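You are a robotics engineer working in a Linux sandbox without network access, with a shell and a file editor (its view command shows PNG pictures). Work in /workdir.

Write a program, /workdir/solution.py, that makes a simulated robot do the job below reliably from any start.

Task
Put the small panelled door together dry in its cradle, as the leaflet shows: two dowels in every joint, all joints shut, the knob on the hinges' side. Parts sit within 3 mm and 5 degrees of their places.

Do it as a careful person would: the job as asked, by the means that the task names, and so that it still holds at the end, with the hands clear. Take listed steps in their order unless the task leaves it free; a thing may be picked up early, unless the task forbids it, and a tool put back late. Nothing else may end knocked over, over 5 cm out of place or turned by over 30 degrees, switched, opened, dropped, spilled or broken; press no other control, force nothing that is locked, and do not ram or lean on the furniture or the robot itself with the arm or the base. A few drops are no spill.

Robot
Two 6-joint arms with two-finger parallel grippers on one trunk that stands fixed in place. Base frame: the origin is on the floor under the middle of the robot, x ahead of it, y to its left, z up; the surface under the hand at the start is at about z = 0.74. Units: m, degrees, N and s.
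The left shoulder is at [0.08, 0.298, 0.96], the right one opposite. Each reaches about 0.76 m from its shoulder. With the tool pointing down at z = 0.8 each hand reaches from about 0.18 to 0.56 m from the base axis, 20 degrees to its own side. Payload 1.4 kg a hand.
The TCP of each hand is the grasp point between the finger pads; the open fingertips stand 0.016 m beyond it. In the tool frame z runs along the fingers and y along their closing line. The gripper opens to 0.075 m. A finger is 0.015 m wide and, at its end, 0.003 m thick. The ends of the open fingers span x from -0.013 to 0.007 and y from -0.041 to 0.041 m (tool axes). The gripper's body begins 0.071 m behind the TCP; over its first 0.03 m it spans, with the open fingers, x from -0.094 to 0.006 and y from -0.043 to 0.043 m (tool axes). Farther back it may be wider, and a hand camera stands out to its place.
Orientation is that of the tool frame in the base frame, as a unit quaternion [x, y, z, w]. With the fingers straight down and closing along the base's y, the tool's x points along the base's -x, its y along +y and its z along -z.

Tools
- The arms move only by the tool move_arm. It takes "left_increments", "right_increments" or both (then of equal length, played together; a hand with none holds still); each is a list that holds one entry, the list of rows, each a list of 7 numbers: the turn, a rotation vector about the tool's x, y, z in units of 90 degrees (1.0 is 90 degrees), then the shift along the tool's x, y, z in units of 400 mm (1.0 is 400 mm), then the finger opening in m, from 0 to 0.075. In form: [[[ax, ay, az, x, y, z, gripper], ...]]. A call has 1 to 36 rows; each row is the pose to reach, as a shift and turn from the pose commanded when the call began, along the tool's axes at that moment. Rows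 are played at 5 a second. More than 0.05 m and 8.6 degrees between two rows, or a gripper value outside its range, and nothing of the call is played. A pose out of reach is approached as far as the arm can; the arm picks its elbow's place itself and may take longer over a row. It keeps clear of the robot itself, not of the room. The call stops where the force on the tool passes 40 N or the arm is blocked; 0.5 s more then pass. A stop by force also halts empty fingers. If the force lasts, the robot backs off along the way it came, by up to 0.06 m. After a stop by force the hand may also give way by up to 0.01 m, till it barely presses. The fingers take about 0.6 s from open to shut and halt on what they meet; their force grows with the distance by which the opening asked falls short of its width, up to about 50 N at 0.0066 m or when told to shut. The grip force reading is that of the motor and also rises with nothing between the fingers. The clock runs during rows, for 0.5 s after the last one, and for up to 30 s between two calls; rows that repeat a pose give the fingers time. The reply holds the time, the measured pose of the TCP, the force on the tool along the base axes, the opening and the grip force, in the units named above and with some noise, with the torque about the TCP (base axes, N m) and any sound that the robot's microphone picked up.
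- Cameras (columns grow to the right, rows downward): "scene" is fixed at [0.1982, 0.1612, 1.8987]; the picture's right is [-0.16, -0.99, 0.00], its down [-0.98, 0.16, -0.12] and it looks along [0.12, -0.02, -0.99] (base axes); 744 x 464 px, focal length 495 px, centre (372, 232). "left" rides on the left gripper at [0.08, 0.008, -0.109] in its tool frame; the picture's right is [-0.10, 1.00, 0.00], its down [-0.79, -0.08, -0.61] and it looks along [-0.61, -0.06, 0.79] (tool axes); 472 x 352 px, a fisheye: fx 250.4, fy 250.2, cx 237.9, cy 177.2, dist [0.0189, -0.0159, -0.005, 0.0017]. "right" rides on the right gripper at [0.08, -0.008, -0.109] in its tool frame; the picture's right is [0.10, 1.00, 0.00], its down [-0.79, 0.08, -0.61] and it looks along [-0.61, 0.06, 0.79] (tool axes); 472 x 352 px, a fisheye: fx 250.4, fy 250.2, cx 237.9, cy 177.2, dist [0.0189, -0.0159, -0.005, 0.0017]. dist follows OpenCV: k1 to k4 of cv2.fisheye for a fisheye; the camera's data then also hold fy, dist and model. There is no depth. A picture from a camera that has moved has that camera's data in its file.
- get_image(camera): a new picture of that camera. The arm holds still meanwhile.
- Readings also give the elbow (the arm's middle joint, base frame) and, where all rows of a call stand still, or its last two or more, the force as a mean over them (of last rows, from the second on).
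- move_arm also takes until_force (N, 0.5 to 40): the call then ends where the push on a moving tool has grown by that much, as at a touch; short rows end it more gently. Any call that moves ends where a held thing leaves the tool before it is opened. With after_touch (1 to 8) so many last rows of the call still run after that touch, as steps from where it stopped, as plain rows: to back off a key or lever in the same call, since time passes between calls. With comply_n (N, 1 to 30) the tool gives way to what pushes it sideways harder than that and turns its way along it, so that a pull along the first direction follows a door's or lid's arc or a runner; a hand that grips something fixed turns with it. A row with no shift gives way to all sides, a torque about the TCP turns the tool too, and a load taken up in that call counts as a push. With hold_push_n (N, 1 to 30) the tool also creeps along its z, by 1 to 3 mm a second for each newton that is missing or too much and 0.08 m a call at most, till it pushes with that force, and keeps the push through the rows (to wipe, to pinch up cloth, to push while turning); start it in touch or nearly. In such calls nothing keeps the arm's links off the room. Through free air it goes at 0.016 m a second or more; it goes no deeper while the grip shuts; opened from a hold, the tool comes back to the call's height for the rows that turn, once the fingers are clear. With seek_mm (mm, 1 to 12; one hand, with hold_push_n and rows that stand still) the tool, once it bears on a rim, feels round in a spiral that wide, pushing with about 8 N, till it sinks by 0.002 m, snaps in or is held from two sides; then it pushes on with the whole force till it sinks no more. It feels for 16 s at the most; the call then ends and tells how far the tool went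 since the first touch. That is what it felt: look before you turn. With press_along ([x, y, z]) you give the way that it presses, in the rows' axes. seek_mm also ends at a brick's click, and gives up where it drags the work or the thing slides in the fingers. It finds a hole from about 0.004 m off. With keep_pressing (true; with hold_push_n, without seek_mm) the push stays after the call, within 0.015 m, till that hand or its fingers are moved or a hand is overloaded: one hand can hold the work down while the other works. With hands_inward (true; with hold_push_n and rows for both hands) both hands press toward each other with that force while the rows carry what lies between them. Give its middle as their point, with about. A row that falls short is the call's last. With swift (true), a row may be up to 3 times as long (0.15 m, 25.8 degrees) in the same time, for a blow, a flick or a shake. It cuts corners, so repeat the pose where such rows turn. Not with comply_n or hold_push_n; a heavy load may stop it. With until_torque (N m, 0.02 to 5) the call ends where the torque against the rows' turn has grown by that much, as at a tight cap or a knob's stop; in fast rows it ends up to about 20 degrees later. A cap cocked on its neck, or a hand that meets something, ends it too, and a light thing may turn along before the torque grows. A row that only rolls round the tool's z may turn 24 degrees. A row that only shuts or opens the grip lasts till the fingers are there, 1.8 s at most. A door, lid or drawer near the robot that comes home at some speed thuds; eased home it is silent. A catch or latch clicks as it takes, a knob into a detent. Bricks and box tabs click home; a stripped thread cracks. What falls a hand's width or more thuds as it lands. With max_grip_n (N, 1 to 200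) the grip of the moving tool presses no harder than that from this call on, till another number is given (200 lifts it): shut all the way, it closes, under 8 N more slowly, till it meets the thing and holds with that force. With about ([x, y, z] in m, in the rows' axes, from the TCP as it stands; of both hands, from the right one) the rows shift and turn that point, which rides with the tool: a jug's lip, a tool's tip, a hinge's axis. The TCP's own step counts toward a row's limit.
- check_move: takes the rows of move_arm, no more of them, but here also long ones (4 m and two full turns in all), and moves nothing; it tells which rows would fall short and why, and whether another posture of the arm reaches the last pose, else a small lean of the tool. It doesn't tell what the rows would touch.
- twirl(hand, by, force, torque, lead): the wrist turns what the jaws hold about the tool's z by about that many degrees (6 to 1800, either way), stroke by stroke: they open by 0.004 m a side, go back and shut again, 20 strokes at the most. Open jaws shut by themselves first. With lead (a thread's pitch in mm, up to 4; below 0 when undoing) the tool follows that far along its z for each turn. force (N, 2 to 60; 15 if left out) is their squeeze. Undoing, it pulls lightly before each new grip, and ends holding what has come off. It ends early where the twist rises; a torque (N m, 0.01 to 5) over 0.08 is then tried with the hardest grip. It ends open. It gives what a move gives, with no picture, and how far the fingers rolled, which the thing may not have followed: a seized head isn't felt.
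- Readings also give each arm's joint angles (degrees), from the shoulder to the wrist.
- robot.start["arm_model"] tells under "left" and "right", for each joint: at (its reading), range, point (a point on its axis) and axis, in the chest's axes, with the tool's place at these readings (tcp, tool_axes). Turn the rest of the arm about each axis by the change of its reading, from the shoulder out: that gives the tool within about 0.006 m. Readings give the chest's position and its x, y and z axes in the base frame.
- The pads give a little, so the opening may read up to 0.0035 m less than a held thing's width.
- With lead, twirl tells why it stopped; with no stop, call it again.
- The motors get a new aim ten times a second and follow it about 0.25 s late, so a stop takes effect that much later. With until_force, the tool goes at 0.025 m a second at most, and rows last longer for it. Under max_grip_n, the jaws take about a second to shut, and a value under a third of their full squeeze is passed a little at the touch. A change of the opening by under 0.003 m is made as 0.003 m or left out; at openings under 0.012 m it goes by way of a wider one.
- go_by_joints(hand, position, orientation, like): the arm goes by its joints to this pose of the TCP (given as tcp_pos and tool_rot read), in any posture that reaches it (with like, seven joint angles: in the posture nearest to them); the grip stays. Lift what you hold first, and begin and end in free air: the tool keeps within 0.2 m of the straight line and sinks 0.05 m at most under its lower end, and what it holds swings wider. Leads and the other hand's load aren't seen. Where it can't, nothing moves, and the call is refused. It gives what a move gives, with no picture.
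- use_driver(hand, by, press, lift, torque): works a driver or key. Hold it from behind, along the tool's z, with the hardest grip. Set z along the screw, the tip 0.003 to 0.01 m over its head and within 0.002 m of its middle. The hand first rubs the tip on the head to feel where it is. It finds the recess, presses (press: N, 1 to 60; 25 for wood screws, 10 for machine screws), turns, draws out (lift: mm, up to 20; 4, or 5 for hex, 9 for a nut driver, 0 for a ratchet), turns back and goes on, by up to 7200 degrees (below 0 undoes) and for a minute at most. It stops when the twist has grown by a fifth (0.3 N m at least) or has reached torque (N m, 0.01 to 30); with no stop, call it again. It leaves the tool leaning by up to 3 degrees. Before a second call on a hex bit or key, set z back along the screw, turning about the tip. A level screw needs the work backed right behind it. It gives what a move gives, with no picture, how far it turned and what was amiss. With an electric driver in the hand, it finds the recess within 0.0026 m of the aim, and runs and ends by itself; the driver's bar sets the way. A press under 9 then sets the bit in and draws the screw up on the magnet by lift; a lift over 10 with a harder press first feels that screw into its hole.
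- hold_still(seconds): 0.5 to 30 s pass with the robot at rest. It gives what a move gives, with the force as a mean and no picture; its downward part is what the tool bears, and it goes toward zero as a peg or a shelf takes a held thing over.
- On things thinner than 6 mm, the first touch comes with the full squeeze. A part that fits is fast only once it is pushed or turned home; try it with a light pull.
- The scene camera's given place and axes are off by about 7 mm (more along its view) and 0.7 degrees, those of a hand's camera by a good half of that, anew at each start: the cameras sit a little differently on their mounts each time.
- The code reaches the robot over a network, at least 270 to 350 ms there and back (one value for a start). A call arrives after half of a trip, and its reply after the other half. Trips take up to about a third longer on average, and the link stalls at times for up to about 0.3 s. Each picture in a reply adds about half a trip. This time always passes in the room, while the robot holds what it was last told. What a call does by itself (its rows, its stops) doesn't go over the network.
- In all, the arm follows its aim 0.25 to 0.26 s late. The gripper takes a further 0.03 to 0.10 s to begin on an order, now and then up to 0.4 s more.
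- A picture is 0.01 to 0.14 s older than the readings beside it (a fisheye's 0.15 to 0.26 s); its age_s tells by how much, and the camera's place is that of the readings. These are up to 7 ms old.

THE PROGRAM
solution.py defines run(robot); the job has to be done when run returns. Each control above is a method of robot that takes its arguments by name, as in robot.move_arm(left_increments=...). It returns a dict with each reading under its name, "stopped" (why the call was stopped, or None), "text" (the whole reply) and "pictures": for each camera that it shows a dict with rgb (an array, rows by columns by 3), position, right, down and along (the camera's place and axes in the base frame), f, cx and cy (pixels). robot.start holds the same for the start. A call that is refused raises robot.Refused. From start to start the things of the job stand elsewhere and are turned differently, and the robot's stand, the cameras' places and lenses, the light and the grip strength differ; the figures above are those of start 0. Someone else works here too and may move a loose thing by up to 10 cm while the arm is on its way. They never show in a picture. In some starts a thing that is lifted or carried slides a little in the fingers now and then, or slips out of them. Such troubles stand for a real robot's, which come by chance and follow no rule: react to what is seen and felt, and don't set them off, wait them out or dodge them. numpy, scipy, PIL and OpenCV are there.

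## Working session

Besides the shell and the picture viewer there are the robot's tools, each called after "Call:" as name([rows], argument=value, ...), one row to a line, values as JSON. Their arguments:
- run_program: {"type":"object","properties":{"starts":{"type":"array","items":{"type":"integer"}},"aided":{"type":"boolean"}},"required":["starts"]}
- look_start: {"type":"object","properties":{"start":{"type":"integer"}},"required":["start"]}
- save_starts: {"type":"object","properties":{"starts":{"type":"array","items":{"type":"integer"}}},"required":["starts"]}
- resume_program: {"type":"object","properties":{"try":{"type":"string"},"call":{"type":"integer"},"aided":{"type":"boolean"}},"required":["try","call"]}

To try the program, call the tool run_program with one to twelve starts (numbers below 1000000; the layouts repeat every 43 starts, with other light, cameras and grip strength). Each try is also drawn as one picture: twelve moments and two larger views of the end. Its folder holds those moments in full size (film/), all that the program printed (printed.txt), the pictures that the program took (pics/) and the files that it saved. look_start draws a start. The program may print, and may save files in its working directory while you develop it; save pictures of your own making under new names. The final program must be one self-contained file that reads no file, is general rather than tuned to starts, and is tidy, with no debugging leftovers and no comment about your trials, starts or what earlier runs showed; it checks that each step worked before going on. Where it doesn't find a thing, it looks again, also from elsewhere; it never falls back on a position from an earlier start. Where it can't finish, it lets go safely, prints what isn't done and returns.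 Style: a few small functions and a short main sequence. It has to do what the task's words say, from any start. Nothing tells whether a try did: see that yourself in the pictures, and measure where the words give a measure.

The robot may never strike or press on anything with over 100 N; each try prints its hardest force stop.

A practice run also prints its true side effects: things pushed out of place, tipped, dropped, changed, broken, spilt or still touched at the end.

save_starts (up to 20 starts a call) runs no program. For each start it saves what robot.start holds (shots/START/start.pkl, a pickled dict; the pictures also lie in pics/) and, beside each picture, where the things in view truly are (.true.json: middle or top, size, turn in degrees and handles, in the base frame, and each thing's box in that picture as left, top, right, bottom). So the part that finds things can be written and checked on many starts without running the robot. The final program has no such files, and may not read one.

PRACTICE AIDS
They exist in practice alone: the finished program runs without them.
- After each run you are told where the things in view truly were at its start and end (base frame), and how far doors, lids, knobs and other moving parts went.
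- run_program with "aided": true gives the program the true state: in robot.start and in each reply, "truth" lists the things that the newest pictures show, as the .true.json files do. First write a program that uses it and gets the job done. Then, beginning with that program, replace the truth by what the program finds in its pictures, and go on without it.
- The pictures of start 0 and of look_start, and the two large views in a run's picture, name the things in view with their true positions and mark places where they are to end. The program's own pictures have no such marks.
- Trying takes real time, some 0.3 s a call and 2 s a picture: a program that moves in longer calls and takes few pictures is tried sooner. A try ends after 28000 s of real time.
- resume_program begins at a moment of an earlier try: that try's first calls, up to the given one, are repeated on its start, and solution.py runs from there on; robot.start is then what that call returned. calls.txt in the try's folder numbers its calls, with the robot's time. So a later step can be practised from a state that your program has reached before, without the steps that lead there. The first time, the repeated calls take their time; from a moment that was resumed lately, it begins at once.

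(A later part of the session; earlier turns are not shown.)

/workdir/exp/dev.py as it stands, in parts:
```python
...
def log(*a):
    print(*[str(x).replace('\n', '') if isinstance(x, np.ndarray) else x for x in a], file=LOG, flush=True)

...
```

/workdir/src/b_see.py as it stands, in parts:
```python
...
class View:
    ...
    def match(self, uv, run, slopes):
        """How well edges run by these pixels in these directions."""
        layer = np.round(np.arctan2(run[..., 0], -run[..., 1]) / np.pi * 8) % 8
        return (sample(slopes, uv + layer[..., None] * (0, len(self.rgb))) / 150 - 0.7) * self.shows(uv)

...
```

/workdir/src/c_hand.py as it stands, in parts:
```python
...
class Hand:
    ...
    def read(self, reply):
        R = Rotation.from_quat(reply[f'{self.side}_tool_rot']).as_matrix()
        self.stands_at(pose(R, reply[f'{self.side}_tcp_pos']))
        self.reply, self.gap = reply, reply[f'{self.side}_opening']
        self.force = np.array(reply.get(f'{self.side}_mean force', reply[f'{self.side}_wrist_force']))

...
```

```bash
cd /workdir; cat src/f_plan.py
```

```text
# ---------------------------------------------------------------- planning

def in_door(kind, y, z, T=np.eye(4)):
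    return Thing(kind, shifted(T, np.array([0, y, z]) * MM))


LOWER_DOWELS, UPPER_DOWELS = ([in_door('dowel', y, z) for y in HOLES] for z in (STILE_TOP, RAIL_TOP))
RAILS = [in_door('end rail', -125, 100), in_door('middle rail', 0, 100), in_door('end rail', 125, 100, HALF_TURN)]
PANELS = [in_door('panel', y, 99) for y in (-62.5, 62.5)]


class Surroundings:
    """The table and things that a hand has to keep clear of."""

    def __init__(self, things):
        self.parts = [(t.points(), t.solids()) for t in things]
        self.bounds = np.array([(points.min(0), points.max(0)) for points, _ in self.parts])

    def near(self, points, margin):
        near = (points.min(0) - margin < self.bounds[:, 1]) & (self.bounds[:, 0] < points.max(0) + margin)
        return [self.parts[k] for k in np.flatnonzero(near.all(1))]

    def gap(self, thing, table=-1.5 * MM):
        points, solids = thing.points(), thing.solids()
        gaps = [points[:, 2].min() - table, 30 * MM]
        for their_points, their_solids in self.near(points, 30 * MM):
            gaps += [distance(their_solids, points).min(), distance(solids, their_points).min()]
        return min(gaps)

    def gripper_gap(self, hand, T, opening, table=-1.5 * MM):
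        """The gap to the gripper at a pose, also as the robot reads it: it keeps that pose off its own trunk."""
        gap = self.gap(hand.gripper(T, opening), table)
        if (T[:3, 3] - hand.base[:3, 3])[0] < 0.25:
            gap = min(gap, TRUNK.gap(hand.gripper(hand.foot @ forward(hand.joints_for(T)), opening), -1) - 2 * MM)
        return gap

    def arm_gap(self, hand, q):
        """The gap to the wrist and the forearm."""
        _, _, elbow, wrist, centre, _ = carry(hand.base, links(q)[1])
        points = np.vstack([np.linspace(centre, wrist, 3), np.linspace(wrist, elbow, 7)])
        return min([30 * MM] + [distance(solids, points).min() - 42 * MM for _, solids in self.near(points, 70 * MM)])

    def hides(self, point, eye):
        return any(hidden(eye, point[None], solids, 0)[0] for _, solids in self.near(np.array([point, eye]), 0))


TRUNK = Surroundings([Thing('trunk', np.eye(4))])


@dataclass(eq=False)
class Grip:
    """The tool's pose in a thing's frame, the thing's width, how unhandy that is, and how short of home it lets go.

    A slanting grip needs slack between the open fingers, and gives the thing a tipping as they shut.
    """
    T: np.ndarray
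    width: float
    cost: float
    short: float = 0.0
    slack: float = 0.0
    tipping: np.ndarray = field(default_factory=pose)


def make_grip(point, yaw, pitch, width, cost, pad=(0, 0, 0)):
    """The grip that lays a point of the pads on a point of the thing, in mm and degrees."""
    R = pointing(yaw * DEG, pitch * DEG)
    return Grip(pose(R, (point - R @ pad) * MM), width * MM, cost)


def panel_grips():
    """Grips for a panel, the better if its lower corner shows. One that would meet the rails lets it slide the last bit."""
    rails = Surroundings(RAILS)
    for pitch, y, depth in product(range(-40, 41, 8), range(-24, 25, 12), (15, 30, 42, 55)):
        grip = make_grip((0, y, 60 - depth), 90, pitch, 5, abs(pitch - 8) / 30 + depth / 30 + abs(y) / 40)
        _, down, along = carry(inv(grip.T @ CAMERA_MOUNT), (0, -43 * MM, -60 * MM))
        grip.cost += max(0, np.arctan2(-down, along) / DEG - 36) / 2
        if distance(gripper_shape(5).solids[6:] @ inv(grip.T), SHAPES['panel'].points).min() > 1.5 * MM:
            for short in (0, 10, 18, 26, 34):
                if rails.gap(Thing('gripper', shifted(PANELS[0].T @ grip.T, short * MM * UP), 13)) > 2.5 * MM:
                    yield replace(grip, cost=grip.cost + (2 + short / 15) * bool(short), short=short * MM)
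                    break


def slanting_grip(y, way):
    """A grip for a stile that lies close to something: the fingers tip it away, over its lower edge."""
    tipping = turned(np.eye(4), np.array([way * 12, 0, -22.5]) * MM, (0, way * 22 * DEG, 0))
    return replace(make_grip((0, y, 16), np.sign(y) * 90, 0, 24, WEAK), slack=23 * MM, tipping=tipping)


# Grips that cost this much serve only to move things about on the table.
WEAK = 8
RAIL_SIDES = ((0, 50), (90, 24), (180, 50), (270, 24))
GRIPS = {
    'dowel': [make_grip((0, 0, 12), 0, p, 10, abs(p - 20) / 15, (0, 0, 9)) for p in (20, 8, 32, 44, -5, -20)]
    + [make_grip((0, 0, 10), 0, 53, 10, 5, (0, 0, 12.5)), make_grip((0, 0, 12), 0, -46, 10, 6, (3.5, 0, 13.5))]
    + [make_grip((0, 0, z), 0, p, 10, WEAK, (2, 0, 12.5))
       for p, z in [*product(range(42, 64, 3), [16]), *product((70, 90, -70), (0, 13))]],
    'rail': [make_grip((0, 0, 42), yaw, p, width, abs(p - 15) / 15 + (width < 30), (-3, 0, 0))
             for yaw, width in RAIL_SIDES for p in (15, 0, 28, 40, 52, 64, -15, -46)]
    + [make_grip((0, 0, z), yaw, p, width, WEAK, (x, 0, 8)) for yaw, width in RAIL_SIDES
       for p, x, z in ((90, 0, 0), (64, -3, 42), (70, -3, 42), (0, 5, 44), (0, 11, 44))],
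    'panel': list(panel_grips()),
    'stile': [make_grip((0, side * y, 2), side * 90, p, 24, abs(p) / 30 + y / 20)
              for side in (1, -1) for p in range(-45, 46, 15) for y in (26, 38, 50)]
    + [slanting_grip(y, way) for y in (-26, 26) for way in (1, -1)],
}
FLIPS = [np.eye(4), pose(ry(np.pi))]
SYMMETRIES = {
    'dowel': np.array([flip @ pose(rz(yaw * DEG)) for flip in FLIPS for yaw in range(0, 360, 15)]),
    'end rail': np.array(FLIPS),
    'middle rail': np.array(FLIPS + [HALF_TURN @ flip for flip in FLIPS]),
    'panel': np.array([np.eye(4), HALF_TURN]),
    'knob stile': np.array([np.eye(4)]),
}
RESTS = {
    'dowel': [resting('dowel', [0]), resting('dowel', range(0, 180, 45), ry(90 * DEG))],
    'rail': [resting('rail', range(0, 360, 45)), resting('rail', range(0, 360, 45), ry(90 * DEG))],
    'panel': [],
    'stile': [resting('knob stile', range(0, 360, 20))],
}


def approach_cost(hand, T, thing, opening, around, way, short):
    """How unhandy it is to bring the gripper straight down from a way above a pose at a thing to short of it."""
    pivot = thing.foot() + way * UP
    top, lean = hand.within_reach(shifted(T, (way + 4 * MM) * UP), pivot, 9 if thing.kind == 'panel' else 3)
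    if top is None:
        return np.inf
    gap = around.arm_gap(hand, hand.joints_for(T))
    for height in np.linspace(short, way + 20 * MM, 4):
        gap = min(gap, around.gripper_gap(hand, shifted(T, height * UP), opening))
        if gap < 0.5 * MM:
            return np.inf
    eye = (hand.tool_at(top) @ hand.camera)[:3, 3]
    blind = sum(around.hides(pivot + 5 * MM * UP, eye - (back, 0, 0)) for back in (0, 18 * MM))
    failures = sum(length(offset(T, other) / spread(25, 25, 25, 20, 20, 20)) < 1 for other in hand.shunned)
    return lean + lean ** 2 / 8 + 8 * MM / gap + 2.5 * blind + 4 * failures


def best_approach(hand, thing, hold, opening, around, way, short=0.0):
    """The cost and pose of the handiest way to bring the tool to a pose in a thing's frame."""
    poses = thing.T @ SYMMETRIES[thing.kind] @ hold
    q = inverse(inv(hand.base) @ poses) - hand.model[6:12]
    costs = 6 * DEG / room(q).clip(1e-6) + (q[:, 4] ** 2 + 0.4 * q[:, 5] ** 2) + 20 * poses[:, 2, 1] ** 2
    costs += ((-45 * DEG - q[:, 2]).clip(0) / (10 * DEG)) ** 2
    costs[(room(q) < 2 * DEG) | (poses[:, 2, 2] > -0.3) | (abs(poses[:, 2, 1]) > 0.4)] = np.inf
    best = np.inf, None
    for k in np.argsort(costs):
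        if costs[k] >= best[0]:
            break
        cost = costs[k] + approach_cost(hand, poses[k], thing, opening, around, way, short)
        best = min(best, (cost, poses[k]), key=lambda pair: pair[0])
    return best


@dataclass
class Move:
    """A hand takes a thing in a grip and brings it to a pose."""
    cost: float = np.inf
    hand: Hand = None
    thing: Thing = None
    grip: Grip = None
    start: np.ndarray = None
    end: np.ndarray = None
    goal: Thing = None


WAY_IN = {'dowel': 20 * MM, 'rail': 20 * MM, 'panel': 116 * MM, 'stile': 20 * MM}
WAY_OUT = {'dowel': 20 * MM, 'rail': 20 * MM, 'panel': 30 * MM, 'stile': 20 * MM}


class Planner:
    """Plans moves among things as they now stand."""

    def __init__(self, hands, things):
        self.hands, self.things = hands, things
        self.around = lru_cache(None)(lambda moved: Surroundings([t for t in things if t is not moved]))
        self.take, self.put = lru_cache(None)(self.take), lru_cache(None)(self.put)

    def take(self, hand, thing, grip):
        return best_approach(hand, thing, grip.tipping @ grip.T, grip.width + grip.slack + 10 * MM, self.around(thing),
                             WAY_OUT[thing.family])

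    def put(self, hand, goal, grip):
        return best_approach(hand, goal, grip.T, max(grip.width + 6 * MM, 13 * MM), self.around(None),
                             WAY_IN[goal.family], grip.short)

    def holds(self, grips):
        return product(sorted(grips, key=lambda grip: grip.cost), self.hands)

    def in_place(self, thing, grips=None, goal=None):
        """The handiest way to take hold of a thing where it is."""
        best = Move()
        for grip, hand in self.holds(grips or GRIPS[thing.family]):
            if grip.cost + 0.5 > best.cost:
                break
            take, start = self.take(hand, thing, grip)
            if grip.cost + take < best.cost:
                best = Move(grip.cost + take, hand, thing, grip, start, start, goal)
        return best

    def direct(self, thing, goal, limit=WEAK):
        """The handiest move of a thing to a goal, in a grip that costs less than a limit."""
        best = Move()
        for grip, hand in self.holds(GRIPS[thing.family]):
            if grip.cost + 1 > min(best.cost, limit):
                break
            take, start = self.take(hand, thing, grip)
            if grip.cost + take < best.cost:
                put, end = self.put(hand, goal, grip)
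                if grip.cost + put + take < best.cost:
                    best = Move(grip.cost + put + take, hand, thing, grip, start, end, goal)
        return best

    def free_places(self, thing, rests):
        """The thing as it could rest on the table, beginning with the places that both arms reach best."""
        chest = self.hands[0].base @ inv(self.hands[0].foot)
        spots = carry(chest, [(x, y, 0.74) for x in np.arange(0.26, 0.52, 0.03) for y in np.arange(-0.48, 0.49, 0.04)])
        for spot, (R, z) in product(sorted(spots, key=lambda spot: length(spot - carry(chest, (0.35, 0, 0.74)))), rests):
            place = Thing(thing.kind, pose(R, (*spot[:2], z)))
            if place.points()[:, 0].min() > -0.24 and self.around(thing).gap(place, -np.inf) > 25 * MM:
                yield place

    def aside(self, move):
        """The move that brings what a hand holds back to where it was, or else to a free place."""
        grip = replace(move.grip, T=inv(move.hand.load.T), short=0)
        for place in [move.thing, *self.free_places(move.thing, sum(RESTS[move.thing.family], []))]:
            cost, end = self.put(move.hand, place, grip)
            if cost < 25:
                return replace(move, end=end, goal=place)
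        return replace(move, end=move.start, goal=move.thing)

    def roundabout(self, thing, goals, coming=()):
        """The move to a place on the table from which a thing gets on best, when other things have come."""
        others, best, least = [t for t in self.things if t is not thing], Move(), np.inf
        now, later = Planner(self.hands, others), Planner(self.hands, [*others, *coming])
        for rests in RESTS[thing.family]:
            for place in islice(self.free_places(thing, rests), 25 * len(rests)):
                move = now.direct(thing, place, least)
                if move.cost < least:
                    onward = min(later.direct(place, goal, min(least - move.cost, WEAK)).cost for goal in goals)
                    onward = min(onward, 40 + min(later.in_place(place).cost, 30))
                    if move.cost + onward < least:
                        best, least = move, move.cost + onward
            if best.hand:
                break
        return best


def next_move(hands, things, loose, goals):
    """The handiest move of a loose part to one of the goals, else towards them.

    Parts that the rails and panels would shut in go first, and dowels of that sort are moved away in time.
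    """
    if sum(thing.family == goals[0].family for thing in loose) < len(goals):
        raise Trouble(f'a {goals[0].family} is missing')
    coming = [part for part in RAILS + PANELS if part not in things]
    now, later = Planner(hands, things), Planner(hands, things + coming)
    urge = {t: min(later.in_place(t).cost, 40) for t in loose if t.family in ('dowel', goals[0].family)}
    if goals == RAILS:
        for dowel in (t for t in urge if t.kind == 'dowel' and urge[t] > now.in_place(t).cost + 6):
            if (move := now.roundabout(dowel, UPPER_DOWELS[::2], coming)).hand:
                return move
    pairs = [(thing, goal) for thing in urge for goal in goals if thing.kind == goal.kind]
    def rank(move):
        if goals[0].kind != 'panel' or move.hand is None:
            return move.cost - 2 * urge.get(move.thing, 0)
        then = Planner(hands, [t for t in things if t is not move.thing] + [move.goal])
        return move.cost + min([99] + [then.direct(t, goal).cost for t, goal in pairs if t != move.thing and goal != move.goal])

    move = min((now.direct(*pair) for pair in pairs), default=Move(), key=rank)
    for thing in sorted(dict(pairs), key=urge.get):
        if move.hand is None:
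            move = now.roundabout(thing, [goal for goal in goals if goal.kind == thing.kind])
    if move.hand is None:
        raise NoWay(f'no {goals[0].family} is within reach')
    return move


def route(hand, goal, around, height, opening):
    """Three legs of readings that lead to a pose: straight up, across at a height or over what is higher, and down."""
    def gap(q):
        return min(around.arm_gap(hand, q), *map(around.gap, hand.body(hand.tool_at(q), opening)))

    def rise(T, margin):
        """How far a pose must rise to be clear."""
        lift = max(0, height - hand.lowest(T))
        while gap(q := hand.near(shifted(T, lift * UP))) < margin or hand.lowest(hand.tool_at(q)) < height - 3 * MM:
            lift += 10 * MM
        return lift

    def climb(T, lift):
        return [hand.near(shifted(T, z * UP)) for z in np.linspace(0, lift, 2 + int(lift / (20 * MM)))]

    ends, ways = (hand.tool, goal), []
    lifts = np.array([rise(T, 12 * MM) for T in ends])
    first, last = (hand.near(shifted(T, lift * UP)) for T, lift in zip(ends, lifts))
    shares = np.linspace(0, 1, 4 + int(abs(last - first).max() / (4 * DEG)))
    for inward in (0, 0.06, 0.12, 0.18):
        with suppress(NoWay):
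            poses = [shifted(hand.tool_at(first + share * (last - first)), (-inward * np.sin(np.pi * share), 0, 0))
                     for share in shares]
            more = np.r_[0, [rise(T, 29 * MM if abs(last - first).max() > 8 * DEG else 10 * MM) for T in poses[1:-1]], 0]
            more = ndimage.maximum_filter1d(more, 3)
            across = np.array([hand.near(shifted(T, lift * UP)) for T, lift in zip(poses, more)])
            least = min(map(gap, np.vstack([across, (across[1:] + across[:-1]) / 2])))
            log('    route', inward, lifts / MM, more / MM, 'least %.0f' % (least / MM))  # DEV
            radii = [length(forward(q)[:2, 3]) for q in across]
            if least > 8 * MM and min(radii) > min(0.135, radii[0], radii[-1]) - 5 * MM:
                ways.append((more.max() + inward / 2, more[[0, -1]] + lifts, across))
                if more.max() < 35 * MM:
                    break
    if not ways:
        raise NoWay(f'the {hand.side} hand has no free way')
    _, lifts, across = min(ways, key=lambda way: way[0])
    up, down = (climb(T, lift) if lift > MM else [] for T, lift in zip(ends, lifts))
    return up[1:], list(across[1:]), down[-2::-1]
```

```bash
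cd /workdir; ./L 044_start113 | awk '/upper|@7[3-9]|TROUBLE/ || 1' | tail -70 | cut -c1-200
```

```text
  locate [ 0.2  0.7 -0.2  0.1 -0.  -0. ] 0.55 1097
  locate [ 0.2  0.7 -0.3  0.1 -0.1 -0. ] 0.56 1097
  seen end rail [-125.  100.] 0.9 [-2.2 -1.5  4.4  0.1  0.2  0.2] 0.27 363
  seen end rail [125. 100.] 0.0 [ 0.   0.1 -0.2 -0.1 -0.1  0.3] 0.69 363
  seen middle rail [  0. 100.] -0.5 [-0.  -0.1 -0.1 -0.1 -0.1  0.1] 0.66 345
  seen panel [-62.5  99. ] 2.2 [ 0.2  0.6  0.4 -0.2  0.   0.1] 0.61 221
  seen panel [62.5 99. ] 0.4 [-0.8 -0.2  1.4  0.1 -0.2 -0.1] 0.55 227
  seen dowel [136. 155.] -1.0 [-0.4 -0.1 -0.6 -0.  -0.  -0. ] 0.88 43
  seen dowel [-136.  155.] -23.4 [ -0.7  -0.5 -23.9   0.   -0.   -0. ] 0.32 36
  seen dowel [ 11. 155.] -1.5 [-0.2 -0.  -1.  -0.  -0.  -0. ] 1.0 28
  seen dowel [-11. 155.] -0.9 [-0.1  0.2 -0.8  0.  -0.   0. ] 0.9 33
AGAIN MOVE @913 right end rail [  -2.2 -126.5  104.4] yaw 90 pitch 40 -> [   0. -125.  100.] yaw 90 pitch 40 cost 4.4
  hover [ 0.7  2.1  0.4 -0.  -1.  -1.2] 0.46 127
  hover [ 0.7  2.5  0.4 -0.  -1.1 -1.2] 0.45 126
TROUBLE things round the end rail are not where they were @ 920
left 13 38 [-439.2  135.4  218.7] [ 0.   0.5  0.  -0.6 -1.3  5.2]
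right 12 35 [-439.5 -470.9  221.4] [-0.   0.4  0.2 -1.3  1.   2.7]
stock [('dow', 115, -291, 20), ('dow', -61, -293, 20), ('lea', 211, -347, 10), ('rac', 20, -325, 11), ('kno', -114, -170, 22), ('sta', -179, 215, 14)] 6 dowels 2
== checkpoint 1004 t=1891 rss 316 cpu 255
  locate [ 0.  -0.6 -0.5  0.1 -0.  -0.1] 0.58 1087
  locate [ 0.1  0.1 -0.3  0.1 -0.  -0.2] 0.55 1107
  locate [ 0.   0.1 -0.2  0.1 -0.1 -0.2] 0.54 1107
  locate [-0.   0.1 -0.2  0.1 -0.1 -0.2] 0.54 1107
  seen end rail [125. 100.] -0.1 [ 0.1  0.1 -0.2 -0.  -0.1  0.3] 0.7 358
  seen middle rail [  0. 100.] -0.4 [-0.2 -0.1  0.  -0.1 -0.1  0. ] 0.61 345
  seen panel [-62.5  99. ] 2.2 [ 0.1  0.3  0.3 -0.1 -0.  -0. ] 0.62 214
  seen panel [62.5 99. ] 0.5 [ 0.2  0.5  0.2  0.   0.  -0.1] 0.45 227
  seen dowel [136. 155.] -1.0 [-0.3 -0.1 -0.6 -0.  -0.  -0. ] 0.84 52
  seen dowel [-136.  155.] -21.1 [-0.1 -0.1 -0.   0.  -0.  -0. ] 0.1 33
  seen dowel [ 11. 155.] -1.7 [-0.1  0.1 -1.1 -0.  -0.  -0. ] 1.0 33
  seen dowel [-11. 155.] -1.0 [-0.1  0.3 -0.9 -0.  -0.   0. ] 0.89 30
  seen end rail [-125.  100.] 0.8 [-2.1 -1.6  3.9  0.1  0.1  0.3] 0.26 363
TROUBLE a part has come out of the door @ 1015
left 13 51 [-439.2  135.3  218.9] [ 0.   0.4  0.1 -0.6 -1.3  5.2]
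right 12 47 [-439.6 -470.9  221.2] [-0.   0.4  0.3 -1.3  1.   2.7]
stock [('dow', 115, -291, 20), ('dow', -61, -293, 20), ('lea', 211, -345, 10), ('rac', 20, -325, 11), ('kno', -114, -170, 22), ('sta', -179, 215, 14), ('dow', -67, -176, 
== checkpoint 1099 t=2133 rss 316 cpu 362
  locate [-0.1 -0.4 -0.7  0.1 -0.  -0.1] 0.58 1098
  locate [ 0.2  0.5 -0.1  0.  -0.1 -0.1] 0.57 1081
  seen end rail [125. 100.] 0.1 [ 0.1  0.1 -0.2 -0.  -0.1  0.3] 0.71 362
  seen middle rail [  0. 100.] -0.6 [-0.1 -0.  -0.1 -0.1 -0.1  0.1] 0.66 342
  seen panel [-62.5  99. ] 0.6 [ 0.2  0.5  0.1 -0.1  0.  -0.2] 0.59 227
  seen panel [62.5 99. ] 0.2 [ 0.2  0.4  0.2  0.   0.  -0.1] 0.51 227
  seen dowel [136. 155.] -0.8 [-0.4 -0.1 -0.6 -0.  -0.  -0. ] 0.9 40
  seen dowel [ 11. 155.] -1.8 [ 0.   0.1 -1.3 -0.  -0.  -0. ] 1.0 27
  seen dowel [-11. 155.] -1.2 [-0.2  0.3 -0.9  0.  -0.   0. ] 0.89 32
  seen end rail [-125.  100.] 2.8 [-1.8 -1.4  3.   0.1 -0.   0.3] 0.25 382
AGAIN MOVE @1106 right end rail [  -1.8 -126.4  103. ] yaw 90 pitch 40 -> [   0. -125.  100.] yaw 90 pitch 40 cost 4.2
  hover [ 0.4  0.3 -0.3  0.  -0.8 -1.2] 0.4 161
  hover [ 0.4  0.2 -0.4  0.  -0.8 -1.3] 0.4 161
TROUBLE things round the end rail are not where they were @ 1113
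left 13 64 [-439.1  135.4  218.6] [ 0.   0.4  0.1 -0.6 -1.3  5.2]
right 12 59 [-439.6 -470.8  221.1] [-0.   0.4  0.3 -1.3  1.   2.7]
stock [('dow', 115, -291, 20), ('dow', -61, -293, 20), ('lea', 212, -345, 10), ('rac', 20, -325, 11), ('kno', -114, -170, 22), ('sta', -179, 215, 14), ('dow', -67, -177, 
== checkpoint 1199 t=2412 rss 316 cpu 484
  locate [ 0.  -0.3 -0.6  0.1 -0.  -0.1] 0.57 1109
  locate [-0.1  0.8 -0.3  0.1 -0.  -0.1] 0.56 1082
  seen end rail [125. 100.] 0.1 [ 0.1  0.1 -0.3 -0.1 -0.1  0.3] 0.69 359
  seen middle rail [  0. 100.] -0.7 [-0.1 -0.1 -0.2 -0.  -0.1  0. ] 0.64 342
  seen panel [-62.5  99. ] 0.5 [ 0.   0.4  0.2 -0.1 -0.  -0.1] 0.64 227
  seen panel [62.5 99. ] 0.1 [-0.5  0.3  1.   0.  -0.1 -0.1] 0.54 227
  seen dowel [136. 155.] -0.9 [-0.3 -0.  -0.7 -0.  -0.  -0. ] 0.89 45
  seen dowel [ 11. 155.] -1.9 [-0.1  0.  -1.2 -0.  -0.  -0. ] 0.95 28
  seen dowel [-11. 155.] -1.1 [-0.1  0.2 -1.   0.  -0.   0. ] 0.87 37
  seen end rail [-125.  100.] 4.9 [-2.7 -1.3  7.   0.2  0.4  0.1] 0.22 389
AGAIN MOVE @1206 right end rail [  -2.7 -126.3  107. ] yaw 90 pitch 40 -> [   0. -125.  100.] yaw 90 pitch 40 cost 4.2
  hover [-0.3  0.4 -0.5  0.1 -0.8 -1.3] 0.23 149
  hover [-0.5  1.6 -0.5  0.1 -0.6 -1.2] 0.22 149
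TROUBLE things round the end rail are not where they were @ 1213
END [['dowel', 'dowel', 'dowel'], ['knob stile']]
```

```bash
cd /workdir; cat L; cat lastmove.py; cat exp/dev.py; cat exp/all.py; cat exp/r.py
```

```text
#!/bin/sh
grep -v -e "^    ~" -e '^    [a-z]' -e '^      steer' -e '^  sight' -e '^  File' -e '~~' -e '^^^^' /workdir/runs/$1/log.txt | cut -c1-170
import sys,re
txt=open(f'runs/{sys.argv[1]}/log.txt').read(); n=int(sys.argv[2]) if len(sys.argv)>2 else 1
for blk in [b for b in re.split(r'\n(?=(?:AGAIN )?MOVE)',txt)[1:] if 'TROUBLE' in b][:n]:
    for l in blk.split('\n'):
        if l.startswith(('    ','  sight','  locate','  seat','  hover')): continue
        print(l[:140])
        if l.startswith('TROUBLE'): break


# ---------------------------------------------------------------- development harness
import pickle, time, sys, traceback, json, resource
LOG = open('log.txt', 'w')
UNIT = np.array([MM] * 3 + [DEG] * 3)
np.set_printoptions(precision=1, suppress=True, linewidth=200)
REC = None
LIMIT = 1600
def log(*a):
    print(*[str(x).replace('\n', '') if isinstance(x, np.ndarray) else x for x in a], file=LOG, flush=True)

class Recorder:
    def __init__(self, robot, first=0):
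        global REC
        self.robot, self.count, self.truth, self.time = robot, first, None, 0
        self.start, self.Refused, REC = robot.start, robot.Refused, self
    def __getattr__(self, name):
        def call(**kw):
            self.count += 1
            if self.count > LIMIT: raise RuntimeError('call limit')
            reply = getattr(self.robot, name)(**kw)
            self.truth, self.time = reply.get('truth', self.truth), reply.get('time', self.time)
            if 'truth' in reply and name == 'get_image': watch(reply['truth'])
            if reply.get('stopped') or 'ound' in reply.get('text', ''): log('   !!', self.count, reply.get('stopped'), [l for l in reply['text'].split('\n') if 'ound' in l])
            return reply
        return call

SEEN = []
NAMES = {'fluted dowel': 'dowel', 'twin-grooved rail': 'middle rail', 'plywood door panel': 'panel', 'slotted block': 'stand', 'dowel holder': 'rack'}
JOB = None
def watch(truth):
    for t in truth:
        kind, c = NAMES.get(t['name'], t['name']), np.array(t['centre'])
        if kind in SHAPES and not any(k == kind and length(c - p) < 0.003 for k, p in SEEN):
            tips = [(h.foot @ forward(h.q))[:3, 3] for h in JOB.hands if h.load] if JOB else []
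            if not any(length(c - p) < 0.12 for p in tips):
                if JOB and JOB.surveys: log('  truth new', REC.count, kind, c * 1000, t['yaw'], t['tilt'])
                SEEN.append((kind, c))
def compare(job):
    log('stock', [(t.kind[:3], *(t.at / MM).round().astype(int).tolist(), *([round(np.arccos(min(1, abs(t.T[2, 2]))) / DEG)] if abs(t.T[2, 2]) < .99 else [])) for t in job.loose], len(job.loose), 'dowels', sum(t.kind == 'dowel' for t in job.loose))

SNAPS = open('snaps.pkl', 'wb')
def snap(tag, view, things):
    ok, png = cv2.imencode('.png', view.rgb)
    pickle.dump(dict(tag=tag, call=REC.count, truth=REC.truth, things=[(t.kind, t.T.copy()) for t in things],
                     view=dict(rgb=png, T=view.T, focal=view.focal, centre=view.centre, fisheye=view.fisheye, gripper=(view.gripper.T, view.gripper.opening))), SNAPS)
    SNAPS.flush()

def checkpoint(job):
    th = lambda ts: [(t.kind, t.T, 0, t.shades) for t in ts]
    hands = [{k: v for k, v in h.__dict__.items() if k not in ('robot', 'reply', 'sightings', 'load')} | dict(sightings=list(h.sightings.items()), load=h.load and (h.load.kind, h.load.T)) for h in job.hands]
    more = {k: v for k, v in job.__dict__.items() if k not in ('hands', 'busy', 'door', 'loose', 'steps', 'trunk')}
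    pickle.dump(dict(hands=hands, busy=job.busy and job.busy.side, door=th(job.door[2:]), loose=th(job.loose), more=more, trunk=job.trunk and job.trunk.T), open(f'state_{REC.count}.pkl', 'wb'))
    log('== checkpoint', REC.count, 't=%.0f' % REC.time, 'rss', resource.getrusage(0).ru_maxrss // 1024, 'cpu %.0f' % time.process_time())

def restore(robot, run, call):
    S = pickle.load(open(f'/workdir/runs/{run}/state_{call}.pkl', 'rb'))
    job = Job(Recorder(robot, call))
    for h, d in zip(job.hands, S['hands']):
        h.__dict__.update(d); h.sightings = {(*v['q'], *v['torques'], *v['lag']) if isinstance(v, dict) else v: s for v, s in d.get('sightings', [])}; h.load = d['load'] and Thing(*d['load'])
        if h.side == S['busy']: job.busy = h
    job.door += [min(sum(job.steps, []), key=lambda g: length(g.at - T[:3, 3])) for _, T, *_ in S['door']]; job.loose = [Thing(*t) for t in S['loose']]
    job.trunk = Thing('trunk', S['trunk']) if S.get('trunk') is not None else None
    job.surveys = 1; job.__dict__.update(S['more'])
    global JOB; JOB = job
    return job

def angles(T):
    z = T[:3, 2]; return 'yaw %.0f pitch %.0f' % (np.arctan2(-T[0, 1], T[1, 1]) / DEG, np.arctan2(-T[2, 0], -T[2, 2]) / DEG)
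def describe(m, goals):
    return f'MOVE @{REC.count} {m.hand.side} {m.thing.kind} {m.thing.at / MM} {angles(m.start)} -> {"" if m.goal in goals else "table "}{m.goal.at / MM} {angles(m.end)} cost {m.cost:.1f}'

def guarded(f):
    def run(robot):
        try:
            f(robot)
        except Exception:
            log(traceback.format_exc()); print(traceback.format_exc().splitlines()[-1])
    return run

@guarded
def run(robot):
    global JOB
    JOB = job = Job(Recorder(robot))
    work(job, 4)
    job.park()
    log('END', [[g.kind for g in s] for s in job.missing()]); print('missing', sum(map(len, job.missing())), 'surveys', job.surveys)

@guarded
def run(robot):
    job = restore(robot, RUN, CALL); job.stale = False
    work(job, 1)
    job.park()
    log('END', [[g.kind for g in s] for s in job.missing()]); print('missing', sum(map(len, job.missing())), 'surveys', job.surveys)
RUN, CALL = '036_start18', 613
```

```bash
cd /workdir; grep -n "^MOVE\|TROUBLE" runs/044_start113/log.txt | sed -n 12,22p | cut -c1-160; awk '/^MOVE @744/,/TROUBLE/' runs/044_start113/log.txt | cut -c1-150 | head -70
```

```text
694:MOVE @575 left dowel [ -63.2 -189.3   20.4] yaw -48 pitch 20 -> [  0. 136. 155.] yaw -0 pitch 20 cost 3.5
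736:MOVE @612 right dowel [ 147.  -347.    20.9] yaw 16 pitch 32 -> [   0. -136.  155.] yaw 45 pitch 32 cost 4.7
802:MOVE @671 left dowel [-171.7 -266.    20.3] yaw -66 pitch 20 -> [  0.  11. 155.] yaw -60 pitch 20 cost 3.7
844:MOVE @709 left dowel [-167.9   10.    20. ] yaw -33 pitch 20 -> [  0. -11. 155.] yaw -75 pitch 20 cost 3.9
881:MOVE @744 left dowel [ -60.5 -289.8   20.5] yaw -57 pitch 32 -> [   0. -114.  155.] yaw -45 pitch 32 cost 5.6
962:TROUBLE the dowel has strayed from its place @ 819
1098:TROUBLE things round the end rail are not where they were @ 920
1230:TROUBLE a part has come out of the door @ 1015
1372:TROUBLE things round the end rail are not where they were @ 1113
1515:TROUBLE things round the end rail are not where they were @ 1213
MOVE @744 left dowel [ -60.5 -289.8   20.5] yaw -57 pitch 32 -> [   0. -114.  155.] yaw -45 pitch 32 cost 5.6
    route 0 [40.  11.5] [20. 30. 30. 30. 60. 70. 80. 80. 90. 90. 90. 70. 50. 30. 10.  0.] least 23
    route 0.06 [40.  11.5] [20. 30. 30. 30. 40. 40. 40. 40. 40. 30.  0.  0.  0.  0.  0.  0.] least 23
    route 0.12 [40.  11.5] [20. 20. 20. 20.  0.  0.  0.  0.  0.  0.  0.  0.  0.  0.  0.  0.] least 22
  truth new 748 dowel [495. 159. 894.] 30.0 0
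  hover [-0.6  0.8  0.2  0.1  0.   0. ] 0.92 48
      steer 32.08721567722387 [ 0.2 -0.5  1.5] [-0.   0.2 -0.9  0.9  0.1  0.1]
      steer 26.087215677223867 [-0.5  1.2  1.5] [ 0.  -0.3  0.2  0.3  0.2  0. ]
      steer 14.087215677223867 [ 0.   0.8 -0.1] [ 0.   0.1 -0.2  0.4  0.1 -0. ]
      steer 8 [ 0.5 -0.7  0.1] [-0.   0.1 -0.2 -0.1  0.1  0.1]
      steer 4 [0.7 0.3 0.4] [ 0.  -0.1  0.  -0.1  0.2  0.1]
      steer 1.5 [-0.6  0.2 -0.3] [-0.1 -0.1  0.2 -0.1  0.2  0.1]
      steer 0 [-0.1  0.  -1.4] [ 0.   0.1  0.2 -0.3 -0.1 -0.1]
  shut 8.5 [-0.  -0.5 -1.8 -0.1 -0.  -0.2]
  load [ 0.7 -0.   0.7 -0.   0.  -0. ] 0.89 27
    route 0 [68.6  0. ] [0. 0. 0. 0. 0. 0. 0. 0. 0. 0. 0.] least 30
  load [-0.1  0.1  0.1  0.   0.1  0. ] 0.84 26
    route 0 [0. 0.] [ 0. 10. 30. 30. 30. 30. 30.] least 30
  locate [ 1.2 -1.  -0.6 -0.2 -0.2 -0. ] 0.62 429
  load [-0. -0.  0. -0.  0. -0.] 0.85 26
  seat [-0.2  0.   0. ] 0.57 184
      steer 19 [1.4 1.  0.9] [ 0.1  0.1 -0.4  0.2  0.2  0.1]
      steer 14 [0.5 0.4 0.6] [-0.   0.  -0.2  0.1  0.3  0.1]
      steer 10 [0.2 1.3 0.7] [ 0.  -0.  -0.2  0.3  0.2  0. ]
      steer 7 [0.1 0.5 1.4] [-0.1  0.2 -0.7  0.7  0.3 -0. ]
  locate [ 1.2 -0.6 -0.4 -0.2 -0.1  0. ] 0.62 465
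  load [ 0.   0.1  0.1  0.  -0.   0. ] 0.71 26
  seat [-0.2  0.   0. ] 0.56 175
      steer 5 [-1.3  0.1 -0.3] [ 0.   0.1 -0.2  0.4 -0.2  0. ]
      steer 3.5 [ 0.4 -0.8 -1.8] [-0.   0.1  0.3 -0.5 -0.1 -0. ]
      steer 2 [ 1.1 -0.7 -0.7] [ 0.1  0.1  0.1 -0.5 -0.2  0.1]
      steer 0.5 [ 1.9 -1.4  1. ] [ 0.  -0.1  0.1 -0.7 -0.1  0.1]
      steer -1.5 [ 1.4 -1.6  2.6] [-0.1 -0.1 -0.3 -0.   0.1  0. ]
      steer -4 [ 2.7 -2.3  5.2] [-0.1 -0.4 -0.2 -0.5  0.1  0.1]
  press 7 0 [ 1.1 -1.8 22.6] [-0.4 -0.6 -0.1] [ 0.9 -0.5  6.8]
  press 3 0 [ 0.4 -1.4 22.2] [-0.1 -0.2 -0.2] [-1.4  0.2  1.5]
  locate [ 1.3 -0.8 -1.5 -0.2 -0.1 -0. ] 0.56 452
  touch [ 0.3 -1.4  0.3] -0.54 0.4
  press 0 0 [-0.2 -0.3 19.1] [0.1 0.2 0.1] [ 1.  -0.7  0.1]
    route 0 [20.  0.] [30. 30. 30. 30. 30.  0.  0.] least 29
  truth new 781 end rail [439. -60. 763.] -169.0 90
  truth new 781 dowel [ 459. -111.  768.] 13.0 90
  load [-0.1  0.   0.1  0.   0.2  0. ] 0.82 26
    route 0 [0. 0.] [ 0. 10. 30. 30. 30. 30. 30.] least 30
  truth new 784 end rail [429. -62. 752.] -175.0 90
  truth new 784 dowel [ 444. -115.  752.] 7.0 91
  locate [ 0.1 -1.  -0.3 -0.1 -0.2 -0. ] 0.42 419
  locate [-0.1 -0.9 -0.2 -0.1 -0.2 -0. ] 0.42 419
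  locate [ 0.1 -0.9 -0.3 -0.1 -0.2 -0. ] 0.42 419
  load [-0. -0. -0. -0.  0. -0.] 0.85 26
  seat [ 0.1 -0.   0. ] 0.24 184
      steer 19 [ 0.6 -0.9  1.2] [-0.2  0.4 -1.   0.7  0.5  0.1]
      steer 14 [ 0.5  1.2 -1.4] [ 0.1  0.4 -0.4  0.4  0.1  0. ]
      steer 10 [ 0.3 -0.4 -0.5] [-0.1  0.4 -0.6  0.4  0.1  0.1]
      steer 7 [0.8 0.6 0.3] [ 0.1  0.4 -0.7  0.6 -0.1 -0.2]
  locate [ 0.3 -1.  -0.  -0.1 -0.2 -0. ] 0.41 464
  locate [ 0.3 -0.9 -0.2 -0.1 -0.2 -0. ] 0.4 465
  locate [ 0.2 -0.9 -0.1 -0.1 -0.2 -0. ] 0.41 465
  load [-0. -0.  0. -0.  0. -0.] 0.81 26
  seat [0.8 0.  0. ] 0.14 172
      steer 5 [-1.3  1.2 -4.5] [ 0.   0.1  0.7 -0.4  0.  -0.1]
      steer 3.5 [-1.3  1.2 -3.3] [ 0.   0.1  0.4 -0.1  0.  -0.1]
      steer 2 [-0.   0.5 -1.2] [ 0.1 -0.   0.3 -0.2 -0.2 -0.2]
      steer 0.5 [-0.   0.3 -0.3] [ 0.  -0.1  0.2 -0.2 -0.  -0.2]
      steer -1.5 [ 0.7 -0.4  1. ] [ 0.1 -0.  -0.1 -0.1 -0.2 -0.1]
      steer -4 [ 0.7 -0.7  3.5] [-0.  -0.1 -0.6  0.5  0.   0.1]
  press 7 0 [-23.5  13.7  -9.4] [3.5 6.2 0.3] [-2.3  1.2 -0.2]
  trouble in a move: the dowel has strayed from its place
    route 0 [50.  29.3] [50. 60. 60. 60. 60. 10.  0.  0.] least 30
    route 0.06 [50.  29.3] [10. 10. 10.  0.  0.  0.  0.  0.] least 22
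```

```bash
cd /workdir; awk '/^MOVE @723/,/TROUBLE/' runs/044_start121/log.txt | cut -c1-150 | head -60
```

```text
MOVE @723 right dowel [  95.5 -190.8   20.8] yaw 28 pitch 20 -> [  0.  11. 155.] yaw 75 pitch 20 cost 3.3
    route 0 [40.  11.2] [20. 40. 40. 40. 50. 50. 50. 40. 40. 40. 40. 40.] least 30
    route 0.06 [40.  11.2] [ 20.  40.  40.  60.  70.  80. 100. 110. 110. 110. 100.  70.] least 30
    route 0.12 [40.  11.2] [ 20.  20.  20.  30.  40.  80.  90. 110. 120. 120. 120. 100.] least 26
    route 0.18 [40.  11.2] [ 20.  20.  20.   0.   0.   0.  10.  90. 120. 120. 120. 120.] least 29
  hover [-0.4 -0.2  0.1 -0.   0.   0.1] 0.83 48
      steer 27.625432355947765 [-2.1  1.6 -0.6] [ 0.3 -0.1  0.2  0.   0.1 -0.1]
      steer 21.625432355947765 [-0.4  1.8 -0.3] [ 0.1  0.1 -0.2  0.1  0.2 -0.1]
      steer 8 [0.3 0.2 0.2] [-0.   0.1 -0.2  0.2  0.1 -0.1]
      steer 4 [0.  0.3 0.2] [-0.   0.1 -0.2  0.2  0.1 -0.1]
      steer 1.5 [-0.2 -0.7  0.2] [-0.1 -0.1  0.2 -0.1 -0.  -0.1]
      steer 0 [-1.1 -0.7 -1.2] [-0.   0.   0.2 -0.1 -0.1 -0.1]
  shut 8.4 [-0.4 -1.3 -1.  -0.2 -0.  -0.1]
  load [0.6 0.1 0.6 0.1 0.3 0. ] 0.89 28
    route 0 [68.6  0. ] [30. 30. 30. 30. 40. 60. 70. 70. 70. 60. 50.  0.] least 30
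    route 0.06 [68.6  0. ] [ 40.  80. 110. 110. 110. 100.  70.  60.  50.  10.   0.   0.] least 29
    route 0.12 [68.6  0. ] [ 70. 120. 120. 120. 110.  50.   0.   0.   0.   0.   0.   0.] least 30
    route 0.18 [68.6  0. ] [110. 120. 120. 120.  40.   0.   0.   0.   0.   0.   0.   0.] least 30
  load [-0.1 -0.1  0.2 -0.   0.4 -0. ] 0.79 26
    route 0 [ 0. 10.] [ 0. 10. 10. 10. 20. 20. 20.] least 30
  locate [ 0.7 -1.2 -0.2 -0.1  0.2 -0.1] 0.7 546
  load [ 0.1 -0.1  0.  -0.  -0.  -0. ] 0.74 25
  seat [-0.2 -0.   0. ] 0.69 188
      steer 19 [-1.  -0.3 -1.8] [ 0.   0.2 -0.   0.2  0.1 -0.2]
      steer 14 [-1.3 -1.3 -6. ] [-0.   0.7  0.   0.2  0.1 -0.1]
      steer 10 [-0.6 -0.2 -4. ] [ 0.   0.3  0.4 -0.3 -0.  -0.1]
      steer 7 [-0.6  0.2 -1.6] [ 0.1  0.3 -0.3  0.2 -0.  -0.1]
  locate [ 0.4 -1.   0.1 -0.1  0.1 -0.1] 0.66 498
  load [-0. -0. -0. -0. -0. -0.] 0.74 22
  seat [-0.2  0.   0. ] 0.64 162
      steer 5 [-0.9  0.8 -0. ] [ 0.1  0.2 -0.4  0.3 -0.  -0.1]
      steer 3.5 [ 0.4 -0.6 -0.8] [-0.   0.3 -0.5  0.4 -0.1 -0. ]
      steer 2 [ 0.4 -0.3  0.4] [-0.1  0.3 -0.6  0.4  0.  -0. ]
      steer 0.5 [ 0.1 -0.8  0.3] [-0.  -0.7  1.3 -0.9 -0.1 -0.1]
      steer -1.5 [-0.1  0.9  4. ] [ 0.1 -0.4 -0.1  0.1 -0.1 -0.1]
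      steer -4 [2.1 1.5 5.1] [-0.1 -0.3 -0.5  0.   0.   0.2]
  press 7 0 [ 1.5  1.3 21.4] [ 0.2 -0.2  0.1] [-0.1 -0.1  6.2]
  press 13 12 [ 1.1  0.9 21.6] [ 0.2 -0.2 -0.3] [-2.8 -3.9  5. ]
  press 3 0 [-1.3 -1.8 17.5] [-0.5  0.3 -0.2] [-2.7 -2.9 -0.2]
  locate [ 1.3 -1.8  0.4 -0.1  0.3 -0.2] 0.62 494
  touch [-1.1 -1.9 -2.1] -0.69 -2.7
  press 0 0 [-1.5 -1.1 17.4] [-0.3  0.2 -0.1] [1.4 1.3 0.4]
    route 0 [40.  0.] [20. 20. 20. 10. 10.  0.  0.] least 30
  truth new 760 end rail [381. -55. 841.] 91.0 14
  truth new 760 end rail [380. 199. 842.] -92.0 15
  truth new 760 panel [379. 137. 840.] 89.0 15
  truth new 760 panel [381.   7. 838.] -90.0 14
  truth new 760 dowel [368. -44. 894.] 61.0 14
  truth new 760 dowel [366. 214. 895.] -54.0 15
  truth new 760 dowel [368. -66. 894.] 150.0 14
  load [-0.1 -0.  -0.6 -0.  -0.1  0. ] 0.33 24
    route 0 [ 0. 10.] [ 0.  0. 20. 20. 20. 20. 20.] least 30
  truth new 763 dowel [390. -44. 894.] 59.0 2
  truth new 763 dowel [389. 207. 896.] -50.0 3
  truth new 763 dowel [390. -66. 894.] 149.0 2
  locate [ 0.3 -1.5 -0.1 -0.1  0.2  0.1] 0.45 525
  locate [ 0.4 -1.5 -0.  -0.1  0.2  0. ] 0.45 525
  locate [ 0.4 -1.4 -0.1 -0.1  0.2  0.1] 0.44 525
  load [ 0.  -0.2  0.  -0.   0.  -0. ] 0.28 25
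  SLID [ 0.1  0.2 26.2  0.  -0.3  0. ] 0.46
```

```bash
cd /workdir; cat > t50.py <<'E'
import re,glob,sys
for f in sorted(sum([glob.glob(f'runs/{r}_start*/log.txt') for r in sys.argv[1:]],[])):
    txt=open(f).read()
    for blk in re.split(r'\n(?=(?:AGAIN )?MOVE)',txt)[1:]:
        head=blk.split('\n')[0]
        if 'dowel' not in head or '  touch' not in blk: continue
        out=[]
        for l in blk.split('\n'):
            m=re.match(r'  press (\d+) (\d+) \[\s*(\S+)\s+(\S+)\s+(\S+?)\s*\]',l)
            if m and int(m[1])<=13: out.append(f'{m[1]}:{m[5]}')
            m=re.match(r'  touch \[\s*(\S+)\s+(\S+)\s+(\S+?)\s*\]',l)
            if m: out.append(f't({m[1]},{m[2]},{m[3]})')
            if l.startswith('TROUBLE'): out.append('TROUBLE'); break
            if l.startswith('=='): break
        print(f.split('/')[1][4:], head.split()[1], 'U' if '155.' in head else 'L', ' '.join(out)[:190])
E
python t50.py 044
```

```text
start105 @845 U 7:22.5 13:22.5 3:21.9 t(1.2,-0.2,2.1) 0:19.7 TROUBLE
start108 @787 U 7:21.6 13:21.9 3:18.7 t(-2.,-3.,-1.1) 0:18.7 7:21.3 13:21.5 3:20.6 t(0.3,-0.9,1.2) 0:22.8 7:18.6 13:11.7
start111 @686 U 7:23. 3:22.3 t(2.5,0.9,2.2) 0:22.2 7:16.8 13:3.2 0:-2.2
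start113 @612 U 7:21.4 13:22.1 3:21.3 t(2.,0.8,1.7) 0:20.4 7:18.9 13:11.3 0:-1.3
start113 @744 U 7:22.6 3:22.2 t(0.3,-1.4,0.3) 0:19.1 7:-9.4 TROUBLE
start119 @649 U 7:22.3 13:22.2 3:21.2 t(0.9,1.2,1.2) 0:20.9 7:21.5 13:21.7 3:20.6 t(-0.4,1.9,0.8) 0:19.7 7:16.7 13:2.2 0:-1.2
start119 @763 U 7:22.7 3:21.5 t(0.2,-0.1,0.9) 0:20.7 7:21.4 13:20.9 3:20.1 t(1.6,1.1,0.6) 0:18.7 7:18.2 13:10.8 0:-1.
start121 @723 U 7:21.4 13:21.6 3:17.5 t(-1.1,-1.9,-2.1) 0:17.4 TROUBLE
start89 @184 L 7:21.9 13:22.1 3:20.8 t(1.,1.1,0.8) 0:20. 7:17.4 13:11.5 0:-2.1
start89 @245 L 7:23.1 3:22.1 t(1.9,-1.5,1.3) 0:21.8 7:20.6 13:11.4 0:-1.9
start89 @307 U 7:22.8 3:21.9 t(2.1,-2.6,1.1) 0:21.1 7:19.5 13:12.8 0:-2.3
start89 @1116 U 7:21.7 13:22.1 3:21. t(1.9,1.5,1.4) 0:20.7 7:17. 13:9.8 0:-0.8
start89 @1173 U 7:21.8 13:22.7 3:21.6 t(1.5,-1.2,1.) 0:20.8 7:16. 13:5.3 0:-2.4
start89 @1231 U 7:22.5 3:21.6 t(3.6,-1.9,1.3) 0:20.8 7:23.5 3:22.4 t(1.4,-0.7,0.9) 0:21.5 7:17.9 13:9.6 0:-2.2
start89 @1352 U 7:23.6 3:22.3 t(3.,-2.,0.8) 0:21.1 7:21.5 13:8.6 0:0.
start96 @743 U 7:21.2 13:21.5 3:21.3 t(-0.2,0.5,1.6) 0:20.6 7:19. 13:11.9 0:-2.5
start99 @191 L 7:21.9 13:22.3 3:21.4 t(1.6,0.8,0.8) 0:20.4 7:19.9 13:13.7 0:-0.
start99 @252 L 7:22.1 13:22.5 3:21.5 t(2.6,2.5,1.1) 0:20.8 7:17.6 13:8.1
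start99 @669 U 7:21.5 13:21.6 3:20.5 t(0.5,2.8,0.9) 0:21.5 7:16.2 13:7.8 0:-2.3
start99 @726 U 7:21.9 13:21.8 3:20.9 t(3.,3.,0.9) 0:21.3 7:21.4 13:10.4 0:0.5
start99 @822 U 7:21.9 13:22. 3:21. t(2.5,1.1,0.5) 0:19.7 7:22.4 13:22.3 3:21.5 t(2.7,0.8,0.7) 0:19.9 7:17.6 13:3.2 0:-3.6
```

```bash
cd /workdir; grep -n "TROUBLE\|!!" runs/044_start105/log.txt runs/044_start103/log.txt | cut -c1-170; awk '/^MOVE @845/,/TROUBLE/' runs/044_start105/log.txt | cut -c1-150 | tail -32
```

```text
runs/044_start105/log.txt:445:   !! 376 stopped in row 5 (left hand): the held thing left the tool; the commanded pose is now the measured one []
runs/044_start105/log.txt:447:TROUBLE the end rail has slipped from the fingers @ 376
runs/044_start105/log.txt:1131:TROUBLE the right arm does not follow @ 935
runs/044_start105/log.txt:1265:TROUBLE a part has come out of the door @ 1029
runs/044_start105/log.txt:1415:TROUBLE things round the dowel are not where they were @ 1135
runs/044_start105/log.txt:1569:TROUBLE the fingers missed the dowel @ 1248
runs/044_start103/log.txt:700:TROUBLE the right arm does not follow @ 577
runs/044_start103/log.txt:834:TROUBLE the right arm does not follow @ 676
  locate [-1.5 -0.1  1.2  0.  -0.3 -0.2] 0.38 320
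  load [-0.  -0.1 -0.  -0.   0.  -0. ] 0.49 30
  seat [ 0.5 -0.1 -0. ] 0.21 174
      steer 5 [ 4.1  8.3 12.6] [ 0.2 -0.6 -0.9 -1.   0.  -0.2]
      steer 3.5 [ 3.8  8.8 13.3] [ 0.2 -0.7 -0.8 -1.1  0.2 -0. ]
      steer 2 [ 4.1  8.5 13.8] [-0.  -0.7 -0.9 -1.1  0.6 -0.2]
  trouble in a move: the right arm does not follow
    route 0 [ 0.  28.7] [0. 0. 0. 0. 0. 0. 0. 0. 0. 0. 0. 0. 0. 0. 0. 0. 0. 0. 0. 0. 0. 0. 0.] least 30
    route 0 [ 0.  28.7] [0. 0. 0. 0. 0. 0. 0.] least 30
    route 0 [ 0.  28.7] [0. 0. 0. 0. 0. 0.] least 30
      steer 34.0 [-0.7  0.4 -1.2] [-0.1  0.1 -0.   0.1  0.3 -0.1]
      steer 28.0 [-0.4  0.9 -0. ] [-0.   0.  -0.2  0.4  0.3 -0.1]
      steer 22.0 [0.7 1.  0.2] [ 0.1  0.1 -0.3  0.3  0.1 -0.1]
      steer 18.0 [ 0.8 -1.6  4.4] [-0.2 -0.5 -0.5  0.9  0.1 -0. ]
      steer 14.178774879126248 [5.  0.9 7.4] [ 0.1 -0.8 -0.3 -0.   0.1 -0.1]
      steer 8 [ 8.3 -0.8 12.9] [ 0.1 -1.5 -0.4 -0.1 -0.2 -0.1]
      steer 34.0 [  2.   -1.1 -11.1] [ 0.1  1.9  0.3 -2.3 -0.5 -0. ]
      steer 28.0 [-0.4 -0.9 -5.4] [-0.   0.8  0.1 -0.7 -0.1  0.3]
      steer 22.0 [-0.2 -0.4  0.2] [ 0.1  0.1 -0.3  0.4 -0.2  0.2]
      steer 18.0 [ 0.2 -0.8  4.3] [ 0.  -0.6 -0.3  0.9 -0.2  0.1]
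      steer 14.048163880793844 [-0.   0.   7.3] [ 0.1 -1.1 -0.4  1.4 -0.2  0.2]
      steer 8 [10.5 -1.  12.8] [ 0.1 -1.3 -0.4 -0.6 -0.2  0.1]
      steer 34.0 [  0.    0.3 -11.7] [-0.1  1.6  0.8 -2.5  0.3 -0. ]
      steer 28.0 [-12.2   0.9 -11.3] [-0.1  0.8  1.   0.5  0.3  0. ]
      steer 22.0 [-9.6  1.8 -5.3] [ 0.1  0.1  0.4  1.4  0.1 -0.2]
      steer 18.0 [-4.3  1.1 -2.7] [ 0.1  0.1  0.3  0.5  0.1 -0.2]
      steer 8 [-1.5 -0.4 -1.1] [-0.1  0.1 -0.1  0.4  0.1 -0.2]
      steer 4 [-1.3  0.5 -0.8] [-0.   0.1 -0.2  0.5  0.1 -0.2]
      steer 1.5 [ 0.2 -0.2  0.3] [-0.2 -0.1  0.2 -0.2  0.3  0.2]
      steer 0 [-0.2 -0.  -0.7] [ 0.1  0.2 -0.2  0.2 -0.1 -0. ]
  set down -1.5 [ 0.9 -1.2 -2.8 -0.   0.3 -0.1]
TROUBLE the right arm does not follow @ 935
```

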